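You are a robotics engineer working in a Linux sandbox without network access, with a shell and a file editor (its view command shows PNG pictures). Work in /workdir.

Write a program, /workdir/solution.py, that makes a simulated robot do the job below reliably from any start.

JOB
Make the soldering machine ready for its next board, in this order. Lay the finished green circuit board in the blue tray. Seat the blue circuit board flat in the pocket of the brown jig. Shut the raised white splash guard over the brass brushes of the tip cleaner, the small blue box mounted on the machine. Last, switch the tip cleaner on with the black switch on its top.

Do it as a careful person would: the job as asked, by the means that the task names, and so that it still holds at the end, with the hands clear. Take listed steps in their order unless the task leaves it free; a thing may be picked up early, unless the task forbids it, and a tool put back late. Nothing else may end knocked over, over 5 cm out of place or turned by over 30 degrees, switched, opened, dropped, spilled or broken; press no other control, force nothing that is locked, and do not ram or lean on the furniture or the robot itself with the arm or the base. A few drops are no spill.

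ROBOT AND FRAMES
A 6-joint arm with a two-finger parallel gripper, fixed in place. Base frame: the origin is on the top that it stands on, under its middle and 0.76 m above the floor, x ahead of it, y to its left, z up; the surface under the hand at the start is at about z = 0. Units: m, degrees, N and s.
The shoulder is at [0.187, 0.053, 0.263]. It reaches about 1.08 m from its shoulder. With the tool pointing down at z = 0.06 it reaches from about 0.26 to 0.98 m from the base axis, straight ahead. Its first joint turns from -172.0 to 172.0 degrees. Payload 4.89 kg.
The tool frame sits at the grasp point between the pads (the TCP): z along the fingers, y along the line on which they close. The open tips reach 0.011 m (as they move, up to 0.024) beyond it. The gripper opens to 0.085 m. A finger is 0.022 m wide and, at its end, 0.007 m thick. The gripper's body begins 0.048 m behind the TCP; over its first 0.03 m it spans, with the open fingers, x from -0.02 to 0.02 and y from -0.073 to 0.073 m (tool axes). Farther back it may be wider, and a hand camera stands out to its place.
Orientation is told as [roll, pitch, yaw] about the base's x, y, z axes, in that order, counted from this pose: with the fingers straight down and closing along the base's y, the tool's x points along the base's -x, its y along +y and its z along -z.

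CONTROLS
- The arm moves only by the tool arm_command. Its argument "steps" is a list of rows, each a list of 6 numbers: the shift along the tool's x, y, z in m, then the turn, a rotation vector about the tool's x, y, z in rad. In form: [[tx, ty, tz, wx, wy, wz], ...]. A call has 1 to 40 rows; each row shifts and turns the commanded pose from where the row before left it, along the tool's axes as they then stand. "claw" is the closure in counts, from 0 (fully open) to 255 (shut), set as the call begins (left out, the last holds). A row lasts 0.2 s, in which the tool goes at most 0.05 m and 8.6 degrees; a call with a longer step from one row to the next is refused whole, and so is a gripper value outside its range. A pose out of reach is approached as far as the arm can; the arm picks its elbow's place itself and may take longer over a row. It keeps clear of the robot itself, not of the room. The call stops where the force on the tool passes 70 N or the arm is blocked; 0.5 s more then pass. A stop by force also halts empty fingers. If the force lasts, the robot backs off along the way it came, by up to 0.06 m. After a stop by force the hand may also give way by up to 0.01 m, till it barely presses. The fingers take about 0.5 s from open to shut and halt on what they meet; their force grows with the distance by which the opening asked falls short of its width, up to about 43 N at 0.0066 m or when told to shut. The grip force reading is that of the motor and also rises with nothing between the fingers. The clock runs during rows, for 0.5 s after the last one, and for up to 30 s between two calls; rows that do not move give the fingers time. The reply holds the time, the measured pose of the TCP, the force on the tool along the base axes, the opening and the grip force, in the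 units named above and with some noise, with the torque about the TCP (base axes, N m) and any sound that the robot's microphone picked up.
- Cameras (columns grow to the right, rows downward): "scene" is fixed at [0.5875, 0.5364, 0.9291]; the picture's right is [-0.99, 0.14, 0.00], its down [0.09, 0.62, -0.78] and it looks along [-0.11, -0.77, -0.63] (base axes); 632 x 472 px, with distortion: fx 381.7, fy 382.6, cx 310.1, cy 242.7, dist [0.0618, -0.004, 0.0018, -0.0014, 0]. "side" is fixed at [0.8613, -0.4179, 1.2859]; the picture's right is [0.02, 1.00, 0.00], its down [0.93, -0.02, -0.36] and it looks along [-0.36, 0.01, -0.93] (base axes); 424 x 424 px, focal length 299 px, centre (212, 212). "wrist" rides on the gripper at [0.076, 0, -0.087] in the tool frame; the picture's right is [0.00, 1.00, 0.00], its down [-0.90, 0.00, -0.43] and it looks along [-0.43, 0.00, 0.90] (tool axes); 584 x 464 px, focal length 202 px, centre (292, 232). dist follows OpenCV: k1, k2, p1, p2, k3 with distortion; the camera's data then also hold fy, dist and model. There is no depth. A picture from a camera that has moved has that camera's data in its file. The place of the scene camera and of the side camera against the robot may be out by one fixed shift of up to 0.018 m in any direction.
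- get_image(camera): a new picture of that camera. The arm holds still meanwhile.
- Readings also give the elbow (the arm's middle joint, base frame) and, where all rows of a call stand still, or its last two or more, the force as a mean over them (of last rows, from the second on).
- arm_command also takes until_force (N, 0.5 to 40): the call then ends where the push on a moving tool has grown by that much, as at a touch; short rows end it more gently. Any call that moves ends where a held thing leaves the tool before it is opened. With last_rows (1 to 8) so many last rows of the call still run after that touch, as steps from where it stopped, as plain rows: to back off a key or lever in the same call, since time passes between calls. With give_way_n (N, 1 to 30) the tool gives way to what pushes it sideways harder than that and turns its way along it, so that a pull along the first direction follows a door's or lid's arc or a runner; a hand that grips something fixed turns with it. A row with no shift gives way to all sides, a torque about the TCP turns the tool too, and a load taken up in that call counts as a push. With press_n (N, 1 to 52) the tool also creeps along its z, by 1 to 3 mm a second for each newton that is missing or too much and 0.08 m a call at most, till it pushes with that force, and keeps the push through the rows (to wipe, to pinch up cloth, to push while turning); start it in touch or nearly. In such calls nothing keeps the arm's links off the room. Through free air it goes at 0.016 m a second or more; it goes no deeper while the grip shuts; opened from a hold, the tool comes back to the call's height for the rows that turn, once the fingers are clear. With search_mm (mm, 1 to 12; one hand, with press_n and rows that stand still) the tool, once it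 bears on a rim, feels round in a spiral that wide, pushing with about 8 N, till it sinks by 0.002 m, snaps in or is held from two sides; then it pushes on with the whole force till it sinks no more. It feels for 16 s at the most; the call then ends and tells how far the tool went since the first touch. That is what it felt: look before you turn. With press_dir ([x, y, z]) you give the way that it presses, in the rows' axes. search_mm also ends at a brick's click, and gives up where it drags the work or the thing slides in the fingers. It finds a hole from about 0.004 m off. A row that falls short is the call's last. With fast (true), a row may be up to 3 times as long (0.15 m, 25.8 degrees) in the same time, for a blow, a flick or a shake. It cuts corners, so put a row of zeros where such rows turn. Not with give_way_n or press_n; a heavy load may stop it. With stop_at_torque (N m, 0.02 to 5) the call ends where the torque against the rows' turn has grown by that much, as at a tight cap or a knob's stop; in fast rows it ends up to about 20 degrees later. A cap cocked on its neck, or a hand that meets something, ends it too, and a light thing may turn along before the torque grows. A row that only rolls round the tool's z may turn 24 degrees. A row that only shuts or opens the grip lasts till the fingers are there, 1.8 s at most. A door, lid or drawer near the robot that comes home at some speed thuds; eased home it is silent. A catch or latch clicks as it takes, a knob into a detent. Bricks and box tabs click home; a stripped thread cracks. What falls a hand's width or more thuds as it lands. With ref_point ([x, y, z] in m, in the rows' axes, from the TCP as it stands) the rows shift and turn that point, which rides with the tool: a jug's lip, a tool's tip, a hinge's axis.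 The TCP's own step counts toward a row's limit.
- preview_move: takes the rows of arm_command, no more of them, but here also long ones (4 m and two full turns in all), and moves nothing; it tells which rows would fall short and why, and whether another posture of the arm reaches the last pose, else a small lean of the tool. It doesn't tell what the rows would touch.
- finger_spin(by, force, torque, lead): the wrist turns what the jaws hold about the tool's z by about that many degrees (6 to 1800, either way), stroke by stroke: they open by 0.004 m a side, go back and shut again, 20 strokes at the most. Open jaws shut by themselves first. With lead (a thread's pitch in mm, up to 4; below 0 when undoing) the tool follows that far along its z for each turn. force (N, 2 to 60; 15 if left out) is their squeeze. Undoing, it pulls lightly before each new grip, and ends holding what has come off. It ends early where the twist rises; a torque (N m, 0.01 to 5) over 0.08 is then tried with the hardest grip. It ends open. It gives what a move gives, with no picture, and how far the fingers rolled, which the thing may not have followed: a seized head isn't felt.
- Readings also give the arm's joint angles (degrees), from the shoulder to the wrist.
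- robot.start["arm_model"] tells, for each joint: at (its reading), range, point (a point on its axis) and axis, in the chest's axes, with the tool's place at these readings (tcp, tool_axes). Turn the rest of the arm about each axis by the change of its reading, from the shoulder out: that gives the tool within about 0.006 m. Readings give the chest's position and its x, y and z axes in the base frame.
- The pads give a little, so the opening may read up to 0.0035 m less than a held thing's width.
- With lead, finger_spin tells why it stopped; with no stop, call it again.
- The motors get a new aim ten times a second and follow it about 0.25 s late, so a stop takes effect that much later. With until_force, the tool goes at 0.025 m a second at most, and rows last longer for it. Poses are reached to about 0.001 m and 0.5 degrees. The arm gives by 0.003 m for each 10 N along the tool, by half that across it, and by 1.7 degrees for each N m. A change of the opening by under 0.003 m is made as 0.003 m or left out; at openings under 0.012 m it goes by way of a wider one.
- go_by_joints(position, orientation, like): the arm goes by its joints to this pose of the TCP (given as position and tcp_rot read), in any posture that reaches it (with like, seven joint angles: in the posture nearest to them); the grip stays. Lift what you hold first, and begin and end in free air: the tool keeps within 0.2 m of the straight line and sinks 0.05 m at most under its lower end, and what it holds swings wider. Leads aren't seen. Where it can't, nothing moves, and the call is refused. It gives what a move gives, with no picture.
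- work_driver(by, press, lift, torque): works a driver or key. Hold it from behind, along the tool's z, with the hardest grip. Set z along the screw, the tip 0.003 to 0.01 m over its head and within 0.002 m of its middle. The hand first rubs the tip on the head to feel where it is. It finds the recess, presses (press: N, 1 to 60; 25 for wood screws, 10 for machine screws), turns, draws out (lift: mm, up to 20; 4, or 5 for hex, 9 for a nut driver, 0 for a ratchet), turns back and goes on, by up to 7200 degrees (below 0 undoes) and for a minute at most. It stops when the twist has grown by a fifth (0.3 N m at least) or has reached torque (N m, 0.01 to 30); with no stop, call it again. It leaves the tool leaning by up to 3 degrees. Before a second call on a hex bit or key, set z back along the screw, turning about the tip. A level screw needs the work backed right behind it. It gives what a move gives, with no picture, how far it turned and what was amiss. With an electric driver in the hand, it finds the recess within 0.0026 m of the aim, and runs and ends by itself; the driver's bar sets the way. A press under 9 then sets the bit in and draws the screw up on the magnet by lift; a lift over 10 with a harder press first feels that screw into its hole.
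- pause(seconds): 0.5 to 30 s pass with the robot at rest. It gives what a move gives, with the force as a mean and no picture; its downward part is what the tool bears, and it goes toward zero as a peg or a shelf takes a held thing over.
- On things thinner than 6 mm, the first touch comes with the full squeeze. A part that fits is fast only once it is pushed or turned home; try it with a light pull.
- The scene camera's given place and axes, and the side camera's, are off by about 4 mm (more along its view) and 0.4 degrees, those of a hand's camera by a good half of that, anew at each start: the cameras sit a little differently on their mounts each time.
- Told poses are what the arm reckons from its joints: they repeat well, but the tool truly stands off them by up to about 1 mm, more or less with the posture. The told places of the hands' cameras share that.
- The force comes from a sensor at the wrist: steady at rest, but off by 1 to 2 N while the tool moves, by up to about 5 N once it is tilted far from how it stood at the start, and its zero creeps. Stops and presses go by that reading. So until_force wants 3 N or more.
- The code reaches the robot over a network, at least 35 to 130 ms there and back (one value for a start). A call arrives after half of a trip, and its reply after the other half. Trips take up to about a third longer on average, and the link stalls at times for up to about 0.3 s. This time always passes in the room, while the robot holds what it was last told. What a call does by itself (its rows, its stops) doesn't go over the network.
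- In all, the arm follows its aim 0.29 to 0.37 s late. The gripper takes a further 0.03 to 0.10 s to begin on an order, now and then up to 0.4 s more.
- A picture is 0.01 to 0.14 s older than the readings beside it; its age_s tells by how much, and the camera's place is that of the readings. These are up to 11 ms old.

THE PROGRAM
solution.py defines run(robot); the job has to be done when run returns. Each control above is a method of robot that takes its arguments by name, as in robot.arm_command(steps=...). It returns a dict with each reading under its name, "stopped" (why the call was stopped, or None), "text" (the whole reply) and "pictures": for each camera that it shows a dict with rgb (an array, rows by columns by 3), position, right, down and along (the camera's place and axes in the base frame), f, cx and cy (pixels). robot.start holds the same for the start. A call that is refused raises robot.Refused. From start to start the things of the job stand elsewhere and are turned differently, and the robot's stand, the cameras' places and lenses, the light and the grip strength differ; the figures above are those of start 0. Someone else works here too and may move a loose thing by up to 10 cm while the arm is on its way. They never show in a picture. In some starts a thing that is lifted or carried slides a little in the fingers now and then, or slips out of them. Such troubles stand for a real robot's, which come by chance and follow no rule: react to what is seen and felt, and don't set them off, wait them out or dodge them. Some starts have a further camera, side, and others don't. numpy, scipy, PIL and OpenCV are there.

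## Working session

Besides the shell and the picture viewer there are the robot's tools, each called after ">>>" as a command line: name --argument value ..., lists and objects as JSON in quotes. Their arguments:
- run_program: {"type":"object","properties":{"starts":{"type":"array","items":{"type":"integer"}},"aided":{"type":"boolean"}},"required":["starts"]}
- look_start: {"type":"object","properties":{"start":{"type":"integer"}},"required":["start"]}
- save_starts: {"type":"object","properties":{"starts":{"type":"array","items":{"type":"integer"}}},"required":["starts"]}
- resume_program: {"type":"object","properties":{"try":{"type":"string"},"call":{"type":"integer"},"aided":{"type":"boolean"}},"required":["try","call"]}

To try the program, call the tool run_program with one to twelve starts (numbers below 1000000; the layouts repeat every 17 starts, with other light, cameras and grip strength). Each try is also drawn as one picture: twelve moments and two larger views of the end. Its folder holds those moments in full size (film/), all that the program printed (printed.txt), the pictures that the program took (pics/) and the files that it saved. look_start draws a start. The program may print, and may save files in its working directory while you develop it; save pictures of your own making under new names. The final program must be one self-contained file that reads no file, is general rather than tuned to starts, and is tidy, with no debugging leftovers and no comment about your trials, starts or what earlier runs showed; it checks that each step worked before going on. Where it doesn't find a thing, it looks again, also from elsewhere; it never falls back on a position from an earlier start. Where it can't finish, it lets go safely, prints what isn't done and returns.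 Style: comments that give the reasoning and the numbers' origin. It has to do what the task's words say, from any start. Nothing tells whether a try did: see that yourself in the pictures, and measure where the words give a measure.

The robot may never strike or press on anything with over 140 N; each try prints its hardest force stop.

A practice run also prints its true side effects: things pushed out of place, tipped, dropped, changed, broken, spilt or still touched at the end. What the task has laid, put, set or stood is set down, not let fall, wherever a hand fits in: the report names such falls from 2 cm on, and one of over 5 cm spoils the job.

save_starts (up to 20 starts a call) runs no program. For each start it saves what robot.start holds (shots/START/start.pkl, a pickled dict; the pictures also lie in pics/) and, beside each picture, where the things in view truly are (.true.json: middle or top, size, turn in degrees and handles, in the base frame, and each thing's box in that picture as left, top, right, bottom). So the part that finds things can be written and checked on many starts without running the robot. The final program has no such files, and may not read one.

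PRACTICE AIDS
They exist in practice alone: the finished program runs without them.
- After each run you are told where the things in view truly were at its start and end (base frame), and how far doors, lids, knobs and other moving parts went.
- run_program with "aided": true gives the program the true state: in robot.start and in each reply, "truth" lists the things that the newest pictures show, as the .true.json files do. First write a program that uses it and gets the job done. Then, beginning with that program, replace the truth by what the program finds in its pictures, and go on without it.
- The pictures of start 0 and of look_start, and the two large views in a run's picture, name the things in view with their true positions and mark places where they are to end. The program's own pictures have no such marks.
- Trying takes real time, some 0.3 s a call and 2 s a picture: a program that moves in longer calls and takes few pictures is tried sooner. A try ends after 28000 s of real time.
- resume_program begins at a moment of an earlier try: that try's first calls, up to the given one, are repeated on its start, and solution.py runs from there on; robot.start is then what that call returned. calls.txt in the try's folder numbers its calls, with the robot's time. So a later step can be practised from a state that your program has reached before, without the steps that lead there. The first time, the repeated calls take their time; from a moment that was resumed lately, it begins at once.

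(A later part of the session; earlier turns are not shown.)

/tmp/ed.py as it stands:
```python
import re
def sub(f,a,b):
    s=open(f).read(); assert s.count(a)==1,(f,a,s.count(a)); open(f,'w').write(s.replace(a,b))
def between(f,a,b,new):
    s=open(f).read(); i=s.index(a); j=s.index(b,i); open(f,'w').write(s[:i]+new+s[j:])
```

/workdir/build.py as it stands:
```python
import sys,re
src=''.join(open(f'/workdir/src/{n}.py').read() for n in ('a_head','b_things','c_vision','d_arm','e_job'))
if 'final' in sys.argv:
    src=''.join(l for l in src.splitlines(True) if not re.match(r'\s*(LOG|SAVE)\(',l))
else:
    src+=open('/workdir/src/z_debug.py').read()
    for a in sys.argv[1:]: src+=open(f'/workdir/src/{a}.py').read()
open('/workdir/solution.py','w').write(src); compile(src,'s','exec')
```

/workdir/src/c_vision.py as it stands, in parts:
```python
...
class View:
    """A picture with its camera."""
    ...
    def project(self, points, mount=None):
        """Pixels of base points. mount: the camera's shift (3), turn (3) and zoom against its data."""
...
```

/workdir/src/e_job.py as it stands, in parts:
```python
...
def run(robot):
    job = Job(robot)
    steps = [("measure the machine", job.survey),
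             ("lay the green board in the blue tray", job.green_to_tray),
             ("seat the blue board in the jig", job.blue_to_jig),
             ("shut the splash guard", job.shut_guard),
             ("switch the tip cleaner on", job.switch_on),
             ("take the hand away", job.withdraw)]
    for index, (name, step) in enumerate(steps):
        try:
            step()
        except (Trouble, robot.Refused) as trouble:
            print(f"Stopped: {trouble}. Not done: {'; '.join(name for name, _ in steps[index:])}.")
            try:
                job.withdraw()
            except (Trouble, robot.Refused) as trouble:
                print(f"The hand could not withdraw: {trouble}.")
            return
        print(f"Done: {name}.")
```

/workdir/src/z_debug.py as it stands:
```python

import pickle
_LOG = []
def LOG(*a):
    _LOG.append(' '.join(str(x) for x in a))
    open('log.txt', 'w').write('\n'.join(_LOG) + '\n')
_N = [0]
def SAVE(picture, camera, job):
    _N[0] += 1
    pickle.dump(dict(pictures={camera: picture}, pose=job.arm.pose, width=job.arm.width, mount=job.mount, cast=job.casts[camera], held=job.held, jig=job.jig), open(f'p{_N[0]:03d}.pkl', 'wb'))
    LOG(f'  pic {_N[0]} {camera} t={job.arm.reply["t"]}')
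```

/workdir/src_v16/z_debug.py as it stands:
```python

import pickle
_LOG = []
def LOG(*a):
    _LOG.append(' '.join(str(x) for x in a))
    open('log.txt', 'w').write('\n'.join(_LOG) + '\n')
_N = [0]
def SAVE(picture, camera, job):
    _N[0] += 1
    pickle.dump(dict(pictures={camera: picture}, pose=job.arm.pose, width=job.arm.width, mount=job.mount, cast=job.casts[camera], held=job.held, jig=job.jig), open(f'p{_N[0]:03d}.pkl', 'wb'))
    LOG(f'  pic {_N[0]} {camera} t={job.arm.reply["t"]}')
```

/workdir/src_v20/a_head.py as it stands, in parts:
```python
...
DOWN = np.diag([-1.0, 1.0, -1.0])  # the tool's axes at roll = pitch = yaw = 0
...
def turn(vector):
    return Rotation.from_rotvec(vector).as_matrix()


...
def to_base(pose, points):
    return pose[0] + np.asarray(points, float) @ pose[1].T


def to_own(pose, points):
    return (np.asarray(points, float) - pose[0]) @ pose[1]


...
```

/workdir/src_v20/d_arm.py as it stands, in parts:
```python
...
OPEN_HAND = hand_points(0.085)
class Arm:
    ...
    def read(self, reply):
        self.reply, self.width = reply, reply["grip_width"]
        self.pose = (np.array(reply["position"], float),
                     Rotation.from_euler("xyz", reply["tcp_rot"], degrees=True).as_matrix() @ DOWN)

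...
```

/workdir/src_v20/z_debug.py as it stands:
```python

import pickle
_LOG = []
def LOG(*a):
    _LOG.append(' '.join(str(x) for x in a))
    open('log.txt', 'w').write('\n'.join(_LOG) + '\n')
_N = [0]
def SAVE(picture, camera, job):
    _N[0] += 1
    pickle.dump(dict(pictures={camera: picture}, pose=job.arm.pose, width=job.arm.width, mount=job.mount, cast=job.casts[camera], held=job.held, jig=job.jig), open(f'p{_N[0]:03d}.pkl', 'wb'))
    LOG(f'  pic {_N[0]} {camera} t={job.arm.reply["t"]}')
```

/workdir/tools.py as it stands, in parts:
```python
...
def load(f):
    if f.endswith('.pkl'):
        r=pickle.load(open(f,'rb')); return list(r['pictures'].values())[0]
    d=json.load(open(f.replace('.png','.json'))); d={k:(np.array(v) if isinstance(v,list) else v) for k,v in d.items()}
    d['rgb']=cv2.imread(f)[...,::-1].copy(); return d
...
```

View /workdir/v/m.png

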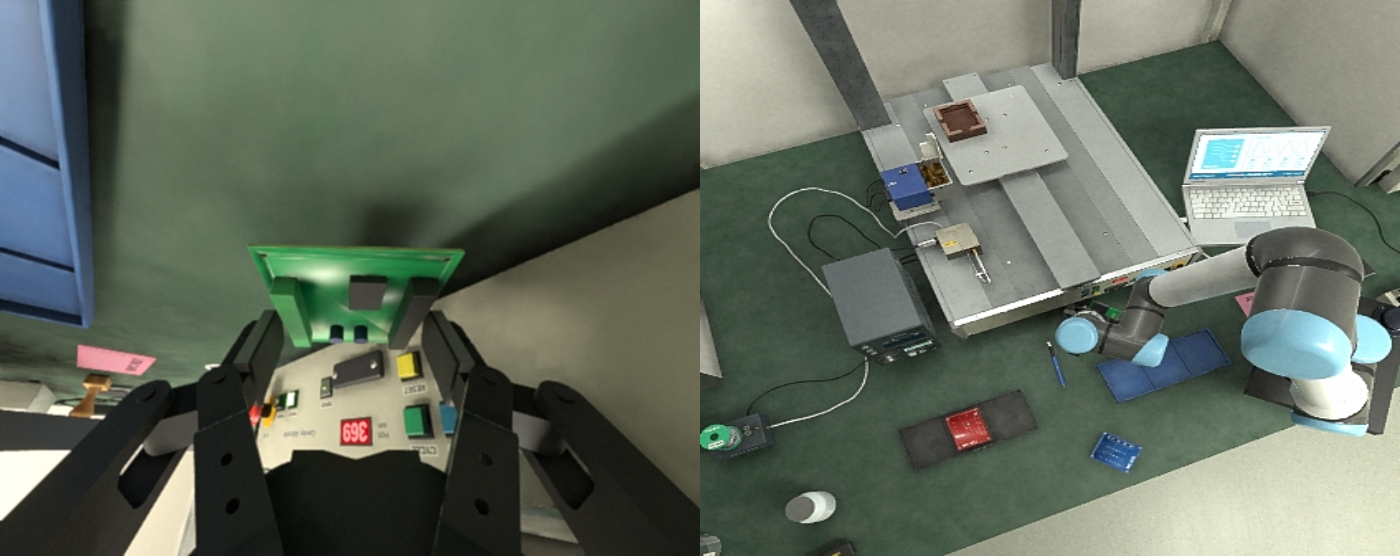

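```bash
cd /workdir && python - <<'E'
import json,glob,numpy as np
seen={}
for f in sorted(glob.glob('/workdir/shots/*/**/*.true.json',recursive=True))+glob.glob('/workdir/runs/023*/pics/*.true.json'):
    T=json.load(open(f)); T=T if isinstance(T,list) else T.get('things',T)
    for t in T:
        if t['name'] not in seen: seen[t['name']]=t
for k,t in seen.items():
    print(k,{a:b for a,b in t.items() if a in('size','middle','top')})
E
python - <<'E'
import sys; sys.path.insert(0,'/workdir')
import json,cv2,numpy as np, solution as S
j=json.load(open('/workdir/runs/023_start36/pics/110_wrist.json')); print(j)
E
```

```text
circuit board {'size': [0.072, 0.088, 0.012]}
blue board tray {'top': [0.3, -0.178, 0.003], 'size': [0.272, 0.106]}
jig pocket {'top': [0.465, -0.612, 0.2], 'size': [0.074, 0.09]}
splash guard {}
tip cleaner switch {}
soldering station switch {}
board jig {'size': [0.095, 0.114, 0.032]}
soldering station {'size': [0.145, 0.243, 0.112]}
soldering iron {'size': [0.138, 0.198, 0.04]}
sliding table {}
{'position': [0.5127, 0.1512, 0.0978], 'right': [0.9968, -0.0795, 0.0019], 'down': [-0.0467, -0.5648, 0.8239], 'along': [-0.0645, -0.8214, -0.5668], 'f': 201.7, 'cx': 292.0, 'cy': 232.0, 'age_s': 0.036}
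```

```bash
cd /workdir && python - <<'E'
import sys; sys.path.insert(0,'/workdir')
import json,cv2,numpy as np, solution as S
from scipy.spatial.transform import Rotation
j=json.load(open('/workdir/runs/023_start36/pics/110_wrist.json')); j['rgb']=cv2.imread('/workdir/runs/023_start36/pics/110_wrist.png')[...,::-1]
v=S.View(j,np.zeros(2))
jig=(np.array([0.761,-0.104,0.212]),S.turn(45*S.DEG*S.UP))
im=cv2.resize(j['rgb'][260:400,200:420],None,fx=6,fy=6,interpolation=cv2.INTER_CUBIC).copy()
for X,z in ((-0.078,0.084),(-0.103,0.084),(-0.103,0.052)):
    for Y,c in ((0.21,(255,255,255)),(0.217,(255,0,0)),(0.224,(0,255,0)),(0.231,(0,255,255)),(0.238,(255,0,255))):
        p=(v.project(S.to_base(jig,(X,Y,z-0.212)))+0.5-(200,260))*6
        cv2.circle(im,tuple(p.astype(int)),4,c,-1)
cv2.imwrite('/workdir/v/m.png',im[...,::-1])
R=Rotation.from_euler('xyz',[0,-30,-95],degrees=True).as_matrix()@S.DOWN
for z in (0.0151,0.06):
  own=S.to_own(jig,S.to_base((np.array([0.5025,0.0418,z]),R),S.OPEN_HAND)); i=own[:,1].argmin(); print(own[i]+(0,0,0.212),S.OPEN_HAND[i])
E
```

```text
[-0.05874096  0.23753932  0.01107372] [-0.011   0.0505  0.011 ]
[-0.05874096  0.23753932  0.05597372] [-0.011   0.0505  0.011 ]
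```

View /workdir/v/m.png

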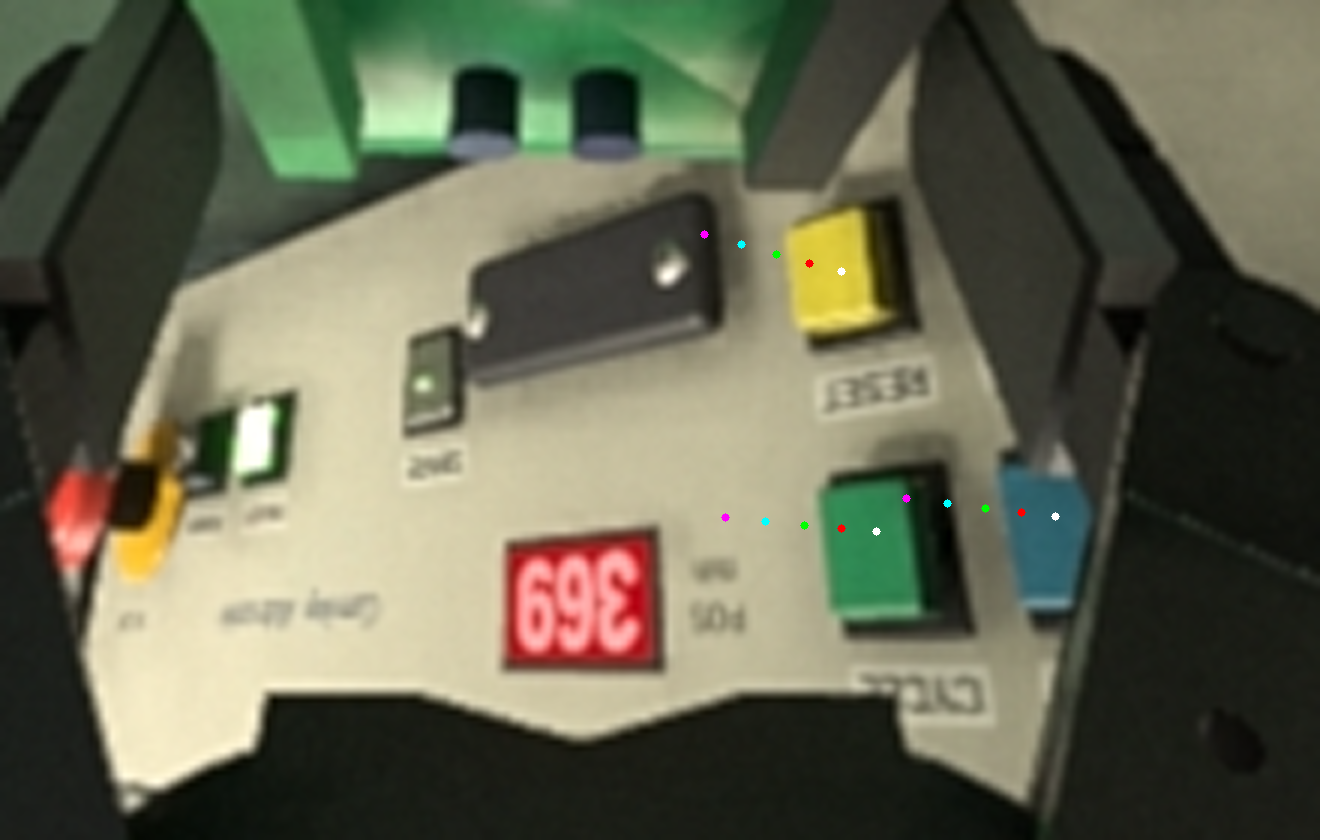

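```bash
cd /workdir && cat > src/x5.py <<'E'

def run(robot):
    st = dict(robot.start)
    def tell(tag, r):
        p = robot.pause(seconds=1.5)
        T = robot.get_image(camera="side")["truth"]
        print(tag, p["t"], r["position"], p["ft_force"], (r["stopped"] or "")[:20], [t["middle"] for t in T if "jig" in t["name"] or "table" in t["name"] if "middle" in t][:1], [l for l in r["text"].split("\n") if "heard" in l])
    R = Rotation.from_euler("xyz", st["tcp_rot"], degrees=True).as_matrix() @ DOWN
    def up(d, n=1, **o):
        return robot.arm_command(steps=[list(np.array([0, 0, d / n]) @ R) + [0, 0, 0]] * n, **o)
    tell("start", st)
    for i in range(3): tell("down", up(-0.015, 3))
    tell("down", up(-0.012, 6)); tell("touch", up(-0.02, 14, until_force=3))
    tell("up", up(0.006)); tell("grip", robot.arm_command(steps=[[0] * 6] * 3, claw=110))
    for i in range(5): tell("up", up(0.01))
E
python build.py x5
```

```text
(no output)
```

>>> resume_program --try "022_start36" --call 79 --aided true

```text
start 36: the program ran to its end; ended at 161 s after 38 calls; force stops 0; side effects: table was changed; board is still touched; board was dropped, not set down; circuit board was let fall 22 cm into its place; picture: runs/024_start36/film.png
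truly, at the start (base frame, m): circuit board middle [0.704, -0.252, 0.186], turned -40.0 degrees; blue board tray top [0.321, 0.103, 0.003], turned -135.0 degrees; circuit board middle [0.341, 0.361, 0.006], turned -95.0 degrees; jig pocket top [0.761, -0.104, 0.2], turned -135.0 degrees; splash guard middle [0.985, -0.187, 0.295], turned to 90.0 degrees (shut 0.0, open 105.0); tip cleaner switch middle [1.031, -0.118, 0.254], turned to -12.0 degrees (shut -12.0, open 12.0); sliding table middle [0.675, -0.108, 0.169], slid to 0.0 (shut 0.0, open 0.38); board jig middle [0.761, -0.104, 0.196], turned -135.0 degrees
truly, at the end (base frame, m): circuit board middle [0.502, 0.043, 0.057], turned 174.0 degrees; blue board tray top [0.321, 0.103, 0.003], turned -135.0 degrees; circuit board middle [0.341, 0.361, 0.006], turned -95.0 degrees; jig pocket top [1.022, -0.365, 0.2], turned -135.0 degrees; splash guard middle [0.985, -0.187, 0.295], turned to 90.0 degrees (shut 0.0, open 105.0); tip cleaner switch middle [1.031, -0.118, 0.254], turned to -12.0 degrees (shut -12.0, open 12.0); blue in button middle [0.553, -0.005, 0.084], slid to -0.0 (shut 0.0, open 0.003); green cycle button middle [0.535, -0.023, 0.084], slid to -0.0 (shut 0.0, open 0.003); yellow reset button middle [0.534, -0.023, 0.052], slid to -0.0 (shut 0.0, open 0.003); pen middle [0.544, 0.191, 0.005], turned -53.0 degrees; blue board tray middle [0.321, 0.103, 0.006], turned -135.0 degrees; table power switch middle [0.404, -0.154, 0.056], turned to 12.0 degrees (shut -12.0, open 12.0); red emergency stop middle [0.374, -0.165, 0.062], slid to 0.0 (shut 0.0, open 0.006); usb lead middle [0.356, -0.252, 0.008]; soldering iron middle [0.851, 0.039, 0.145], turned -135.0 degrees; feed controller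 switch middle [0.811, 0.261, 0.04], turned to 12.0 degrees (shut -12.0, open 12.0)
truly, parts that move: splash guard turns from 0 (shut) to 105 (open) degrees: 90 at the start, 90 to 90 on the way, 90 at the end; tip cleaner switch turns from -12 (shut) to 12 (open) degrees: -12 at the start, -12 to -12 on the way, -12 at the end; sliding table slides from 0 (shut) to 380 (open) mm: 0 at the start, 0 to 62.4 on the way, 62.4 at the end; right brass roller brush turns from 0 (shut) to 360 (open) degrees: 0 at the start, 0 to 0 on the way, 0 at the end; left brass roller brush turns from 0 (shut) to 360 (open) degrees: 0 at the start, 0 to 0 on the way, 0 at the end; soldering station switch turns from -12 (shut) to 12 (open) degrees: -12 at the start, -12 to -12 on the way, -12 at the end; red emergency stop slides from 0 (shut) to 6 (open) mm: 0 at the start, 0 to 0 on the way, 0 at the end; feed controller switch turns from -12 (shut) to 12 (open) degrees: 12 at the start, 12 to 12 on the way, 12 at the end
start 120.0 [0.5025, 0.0427, 0.079] [1.2, -0.3, 0.1]  [] []
down 123.5 [0.5027, 0.0427, 0.0642] [1.2, -0.6, 0.2]  [] []
down 127.0 [0.5029, 0.0428, 0.0496] [1.0, -1.0, 0.3]  [] []
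down 130.5 [0.5028, 0.0428, 0.0347] [1.1, -0.2, -0.4]  [] []
down 134.6 [0.5029, 0.0428, 0.0222] [1.9, -1.0, -1.2]  [] []
touch 139.0 [0.5028, 0.0427, 0.015] [1.1, -0.8, 0.0] stopped in row 8: th [] []
up 142.1 [0.5028, 0.0429, 0.0213] [1.8, -0.5, -1.1]  [] []
grip 145.8 [0.5028, 0.043, 0.0214] [1.9, 0.0, -1.1]  [] []
up 148.9 [0.5029, 0.0426, 0.0308] [1.5, -0.5, -1.1]  [] []
up 152.0 [0.5024, 0.0428, 0.041] [1.2, -0.3, -1.6]  [] []
up 155.1 [0.5025, 0.0425, 0.0511] [1.3, -0.6, -1.1]  [] []
up 158.2 [0.5026, 0.0429, 0.0612] [0.9, -0.6, -0.6]  [] []
up 161.2 [0.5025, 0.0426, 0.0713] [1.0, -0.4, -1.4]  [] []
```

```bash
cd /workdir && ls runs/024_start36/film runs/023_start36/film runs/022_start36/film | tr '\n' ' '; python - <<'E'
import cv2,glob,numpy as np
fs=[glob.glob('/workdir/runs/022_start36/film/08*')[0],glob.glob('/workdir/runs/023_start36/film/09*')[0]]+sorted(glob.glob('/workdir/runs/024_start36/film/*'))[7:9]
ims=[cv2.imread(f) for f in fs]
for f,i in zip(fs,ims): cv2.putText(i,f[-24:],(5,20),0,0.6,(0,0,255),2)
cv2.imwrite('/workdir/v/m.png',np.vstack([np.hstack(ims[:2]),np.hstack(ims[2:])]))
E
```

```text
runs/022_start36/film: 00_0s.png 01_11s.png 02_21s.png 03_33s.png 04_50s.png 05_62s.png 06_78s.png 07_90s.png 08_110s.png 09_137s.png 10_158s.png 11_176s.png  runs/023_start36/film: 00_0s.png 01_11s.png 02_21s.png 03_33s.png 04_50s.png 05_62s.png 06_78s.png 07_90s.png 08_104s.png 09_118s.png 10_132s.png 11_132s.png  runs/024_start36/film: 00_0s.png 01_11s.png 02_27s.png 03_41s.png 04_56s.png 05_67s.png 06_84s.png 07_96s.png 08_110s.png 09_125s.png 10_149s.png 11_161s.png 
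```

View /workdir/v/m.png

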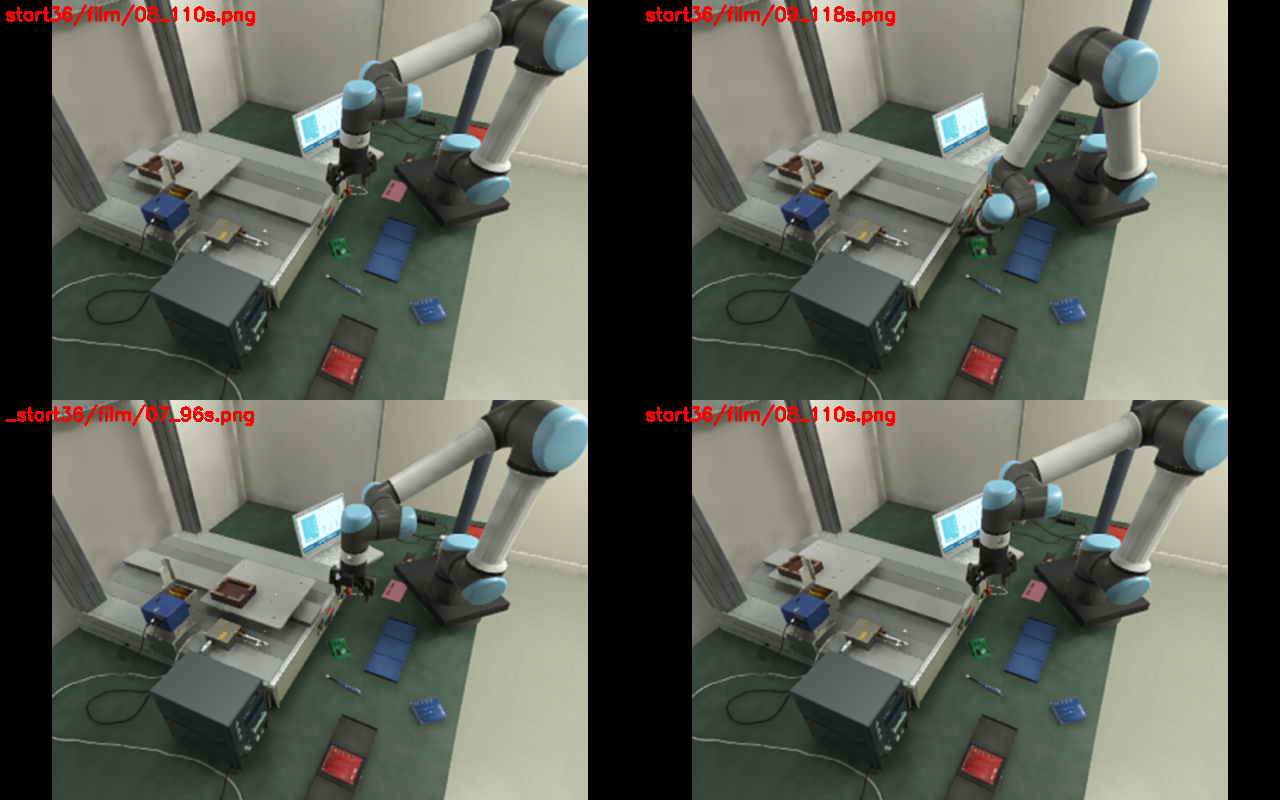

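```bash
cd /workdir && python - <<'E'
import glob,re
n=0
for f in sorted(glob.glob('runs/0*_start*/log.txt')):
    L=open(f).read().split('\n')
    for i,l in enumerate(L):
        if l.startswith('SLIP') and not L[i-1].startswith('DROP'):
            g=max(j for j in range(i) if L[j].startswith('   grip 75') or L[j].startswith('   grip 255') or j==0)
            mv=[x for x in L[g:i] if x.startswith('   move')]
            who=[x for x in L[:i] if x.startswith('  spot') and 'board' in x]
            print(f[5:16],who[-1].split()[1] if who else '',l[8:],len(mv),[m.split()[-1] for m in (mv[0],mv[-1])] if mv else '', re.sub(r'\s+',' ',mv[-1])[5:30] if mv else '')
E
awk '/DROP g/{f=1} f' runs/022_start26/log.txt | grep -v "^  board" | grep -v back | cut -c1-150 | sed -n 3,32p
```

```text
010_start1/ blue  3 ['[]', "thud']"]  [0.6935 0.3059 0.2911] [
010_start1/ blue  1 ['[]', '[]']  [0.661 0.331 0.0644] [15
010_start1/ blue  3 ['[]', "thud']"]  [0.7389 0.1537 0.2894] [
014_start2/ blue  2 ['[]', '[]']  [0.4801 0.1771 0.0552] [
015_start1/ blue [-0.002 -0.001  0.035] 3 ['115.1', '122.4']  [ 0.762 -0.1079 0.2473] 
015_start6/ green [-0.165  0.433  0.034] 2 ['58.6', '61.7']  [ 0.5499 -0.3004 0.2458]
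016_start12 blue [-0.018  0.569 -0.162] 2 ['106.3', '108.4']  [ 0.2792 -0.2903 0.0501]
016_start18 green [-0.075  0.436  0.033] 2 ['53.5', '57.8']  [0.4003 0.1494 0.2452] [
016_start18 blue [-0.    -0.001  0.034] 3 ['205.0', '211.8']  [ 0.7626 -0.1074 0.2462]
017_start22 blue [ 0.092  0.499 -0.162] 2 ['101.0', '103.7']  [ 0.5559 -0.1129 0.0497]
017_start23 blue [ 0.023  0.512 -0.162] 2 ['108.6', '111.9']  [ 0.3651 -0.2199 0.0498]
018_start33 blue [ 0.117  0.43  -0.162] 2 ['304.8', '306.7']  [ 0.5809 -0.1831 0.0498]
018_start33 blue [0.001 0.011 0.033] 3 ['333.8', '339.9']  [ 0.4627 -0.6009 0.2453]
020_start28 green [-0.167  0.366 -0.108] 4 ['228.7', '243.6']  [ 0.2437 -0.2478 0.1043]
020_start28 green [-0.195  0.311  0.066] 4 ['270.1', '285.0']  [ 0.2159 -0.3034 0.278 ]
020_start28 green [-0.077  0.379 -0.04 ] 3 ['314.8', '322.9']  [ 0.3338 -0.2351 0.1723]
   move [ 0.4016 -0.024   0.2753] [-0.5, 8.7, 41.2] err [0.8 0.2 0.3] [-0.1 -0.1  0.1]  [-0.5, -0.2, -0.8] 0.0787 [] 64.4
   grip 0 0.0851 0.2 []
   move [0.4226 0.0201 0.4207] [0.2, 0.2, 85.7] err [0.4 0.4 0.2] [-0.2  0.2  0.3]  [0.0, 0.0, -0.6] 0.0851 [] 70.8
  pic 19 wrist t=71.9
  spot green board 0.69 [ 0.402 -0.012  0.01 ]
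   move [0.4215 0.0326 0.32  ] [0.2, -0.1, 88.1] err [0.3 0.3 0. ] [-0.2 -0.1 -0.1]  [-0.5, 0.6, 0.3] 0.0851 [] 73.5
  pic 20 wrist t=74.6
  spot green board 0.71 [ 0.402 -0.015  0.01 ]
   grip 140 0.0381 0.0 []
   move [ 0.3971 -0.0059  0.0722] [0.2, 0.2, -59.7] err [ 0.5  0.4 -0.3] [-0.2  0.2 -0.3]  [-0.4, 0.1, 0.2] 0.0381 [] 83.9
   move [ 0.3967 -0.0061  0.0453] [0.1, -0.1, -60.0] err [0.1 0.2 0.8] [-0.1 -0.1 -0. ] stopped in row 3: the force on the tool changed by as much a [
   move [0.3768 0.0284 0.0382] [0.1, -0.2, -60.0] err [ 0.1 -0.1 -7.1] [ 0.  -0.1 -0. ]  [-0.1, 0.2, 0.4] 0.0381 [] 90.9
   move [0.3766 0.0283 0.0501] [0.1, -0.2, -60.0] err [-0.2 -0.1 -0.1] [0. 0. 0.]  [-0.4, -0.2, -0.7] 0.0381 [] 92.3
   move [0.3765 0.0285 0.0903] [0.1, -0.1, -60.0] err [-0.2  0.2  0.1] [-0.   0.1  0. ]  [-0.4, 0.1, -0.5] 0.0851 [] 93.6
   move [ 0.4181 -0.0576  0.3199] [0.1, 0.0, -92.1] err [-0.   0.  -0.1] [-0.1 -0.   0.1]  [-0.6, -0.2, -0.1] 0.0851 [] 97.0
  pic 21 wrist t=98.1
  spot green board 0.72 [ 0.408 -0.012  0.01 ]
   move [ 0.4181 -0.0575  0.3199] [0.1, 0.0, -92.1] err [-0.1 -0.1 -0.1] [-0.1 -0.   0.1]  [-0.4, -0.2, 0.0] 0.0851 [] 99.3
  pic 22 wrist t=100.5
  spot green board 0.72 [ 0.408 -0.012  0.01 ]
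   grip 140 0.0387 0.1 []
   move [ 0.3994 -0.0051  0.0729] [-0.4, 0.0, -45.0] err [-1.1 -0.2  0.4] [ 0.4 -0.  -0. ]  [-0.4, -0.3, 0.4] 0.0387 [] 106.8
   move [ 0.4003 -0.0051  0.0453] [-0.3, 0.0, -45.0] err [-0.2 -0.2  0.8] [ 0.3 -0.  -0. ] stopped in row 3: the force on the tool changed by as much 
   move [0.372  0.023  0.0369] [0.0, 0.3, -45.0] err [-0.  -0.2 -8.4] [-0.3  0.3 -0. ]  [-0.3, -0.3, -0.1] 0.0387 [] 114.0
   move [0.3722 0.0234 0.0491] [0.0, 0.3, -45.0] err [0.2 0.4 0.2] [0. 0. 0.]  [-0.1, -0.2, -0.6] 0.0387 [] 115.3
   move [0.3717 0.0236 0.0891] [0.0, 0.3, -45.0] err [-0.4  0.4  0.1] [0. 0. 0.]  [-0.6, -0.2, -0.3] 0.0851 [] 116.5
   move [ 0.4178 -0.0571  0.3202] [0.2, -0.1, -91.9] err [-0.4  0.3  0.2] [-0.2 -0.1 -0.1]  [-0.6, 0.1, -0.3] 0.0851 [] 120.5
  pic 23 wrist t=121.6
  spot green board 0.72 [ 0.411 -0.012  0.01 ]
   move [ 0.4178 -0.057   0.3202] [0.2, -0.1, -91.9] err [-0.4  0.3  0.2] [-0.2 -0.1 -0. ]  [-0.7, 0.0, -0.3] 0.0851 [] 122.8
```

```bash
cd /workdir && python build.py final && wc -l solution.py && grep -nE "LOG|SAVE|pickle|open\(|truth|start [0-9]|trial|run [0-9]" solution.py; awk 'length>120{print FILENAME": "FNR": "length}' solution.py; python - <<'E'
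import ast,re,collections
src=open('/workdir/solution.py').read(); T=ast.parse(src)
words=collections.Counter(re.findall(r'[A-Za-z_]\w*',re.sub(r'#.*','',src)))
for n in ast.walk(T):
    if isinstance(n,(ast.FunctionDef,ast.ClassDef)) and words[n.name]<2: print('unused def',n.name)
for n in T.body:
    if isinstance(n,ast.Assign):
        for t in ast.walk(n.targets[0]):
            if isinstance(t,ast.Name) and words[t.id]<2: print('unused const',t.id)
for n in ast.walk(T):
    if isinstance(n,ast.FunctionDef):
        st={x.id for x in ast.walk(n) if isinstance(x,ast.Name) and isinstance(x.ctx,ast.Store)}|{a.arg for a in n.args.args}
        ld={x.id for x in ast.walk(n) if isinstance(x,ast.Name) and isinstance(x.ctx,ast.Load)}
        if st-ld-{'_','self'}: print(n.name,'unused',st-ld-{'_','self'})
import builtins
names={x.id for x in ast.walk(T) if isinstance(x,ast.Name) and isinstance(x.ctx,ast.Load)}
defs={x.id for x in ast.walk(T) if isinstance(x,ast.Name) and isinstance(x.ctx,ast.Store)}|{x.arg for x in ast.walk(T) if isinstance(x,ast.arg)}|{x.name for x in ast.walk(T) if isinstance(x,(ast.FunctionDef,ast.ClassDef,ast.ExceptHandler))}|{(a.asname or a.name) for x in ast.walk(T) if isinstance(x,(ast.Import,ast.ImportFrom)) for a in x.names}
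print('undefined',names-defs-set(dir(builtins)))
E
```

```text
1146 solution.py
unused def run
undefined set()
```

```bash
cd /workdir && cat > /tmp/e5.py <<'E'
import sys; sys.path.insert(0,'/tmp')
from ed import *
f='/workdir/src/e_job.py'
sub(f,'''        except (Trouble, robot.Refused) as trouble:
            print(f"Stopped:''','''        except (Trouble, robot.Refused, ValueError) as trouble:  # the last from a fit with nothing to go on
            print(f"Stopped:''')
E
python /tmp/e5.py && python build.py final && cp solution.py final_a.py
```

```text
(no output)
```

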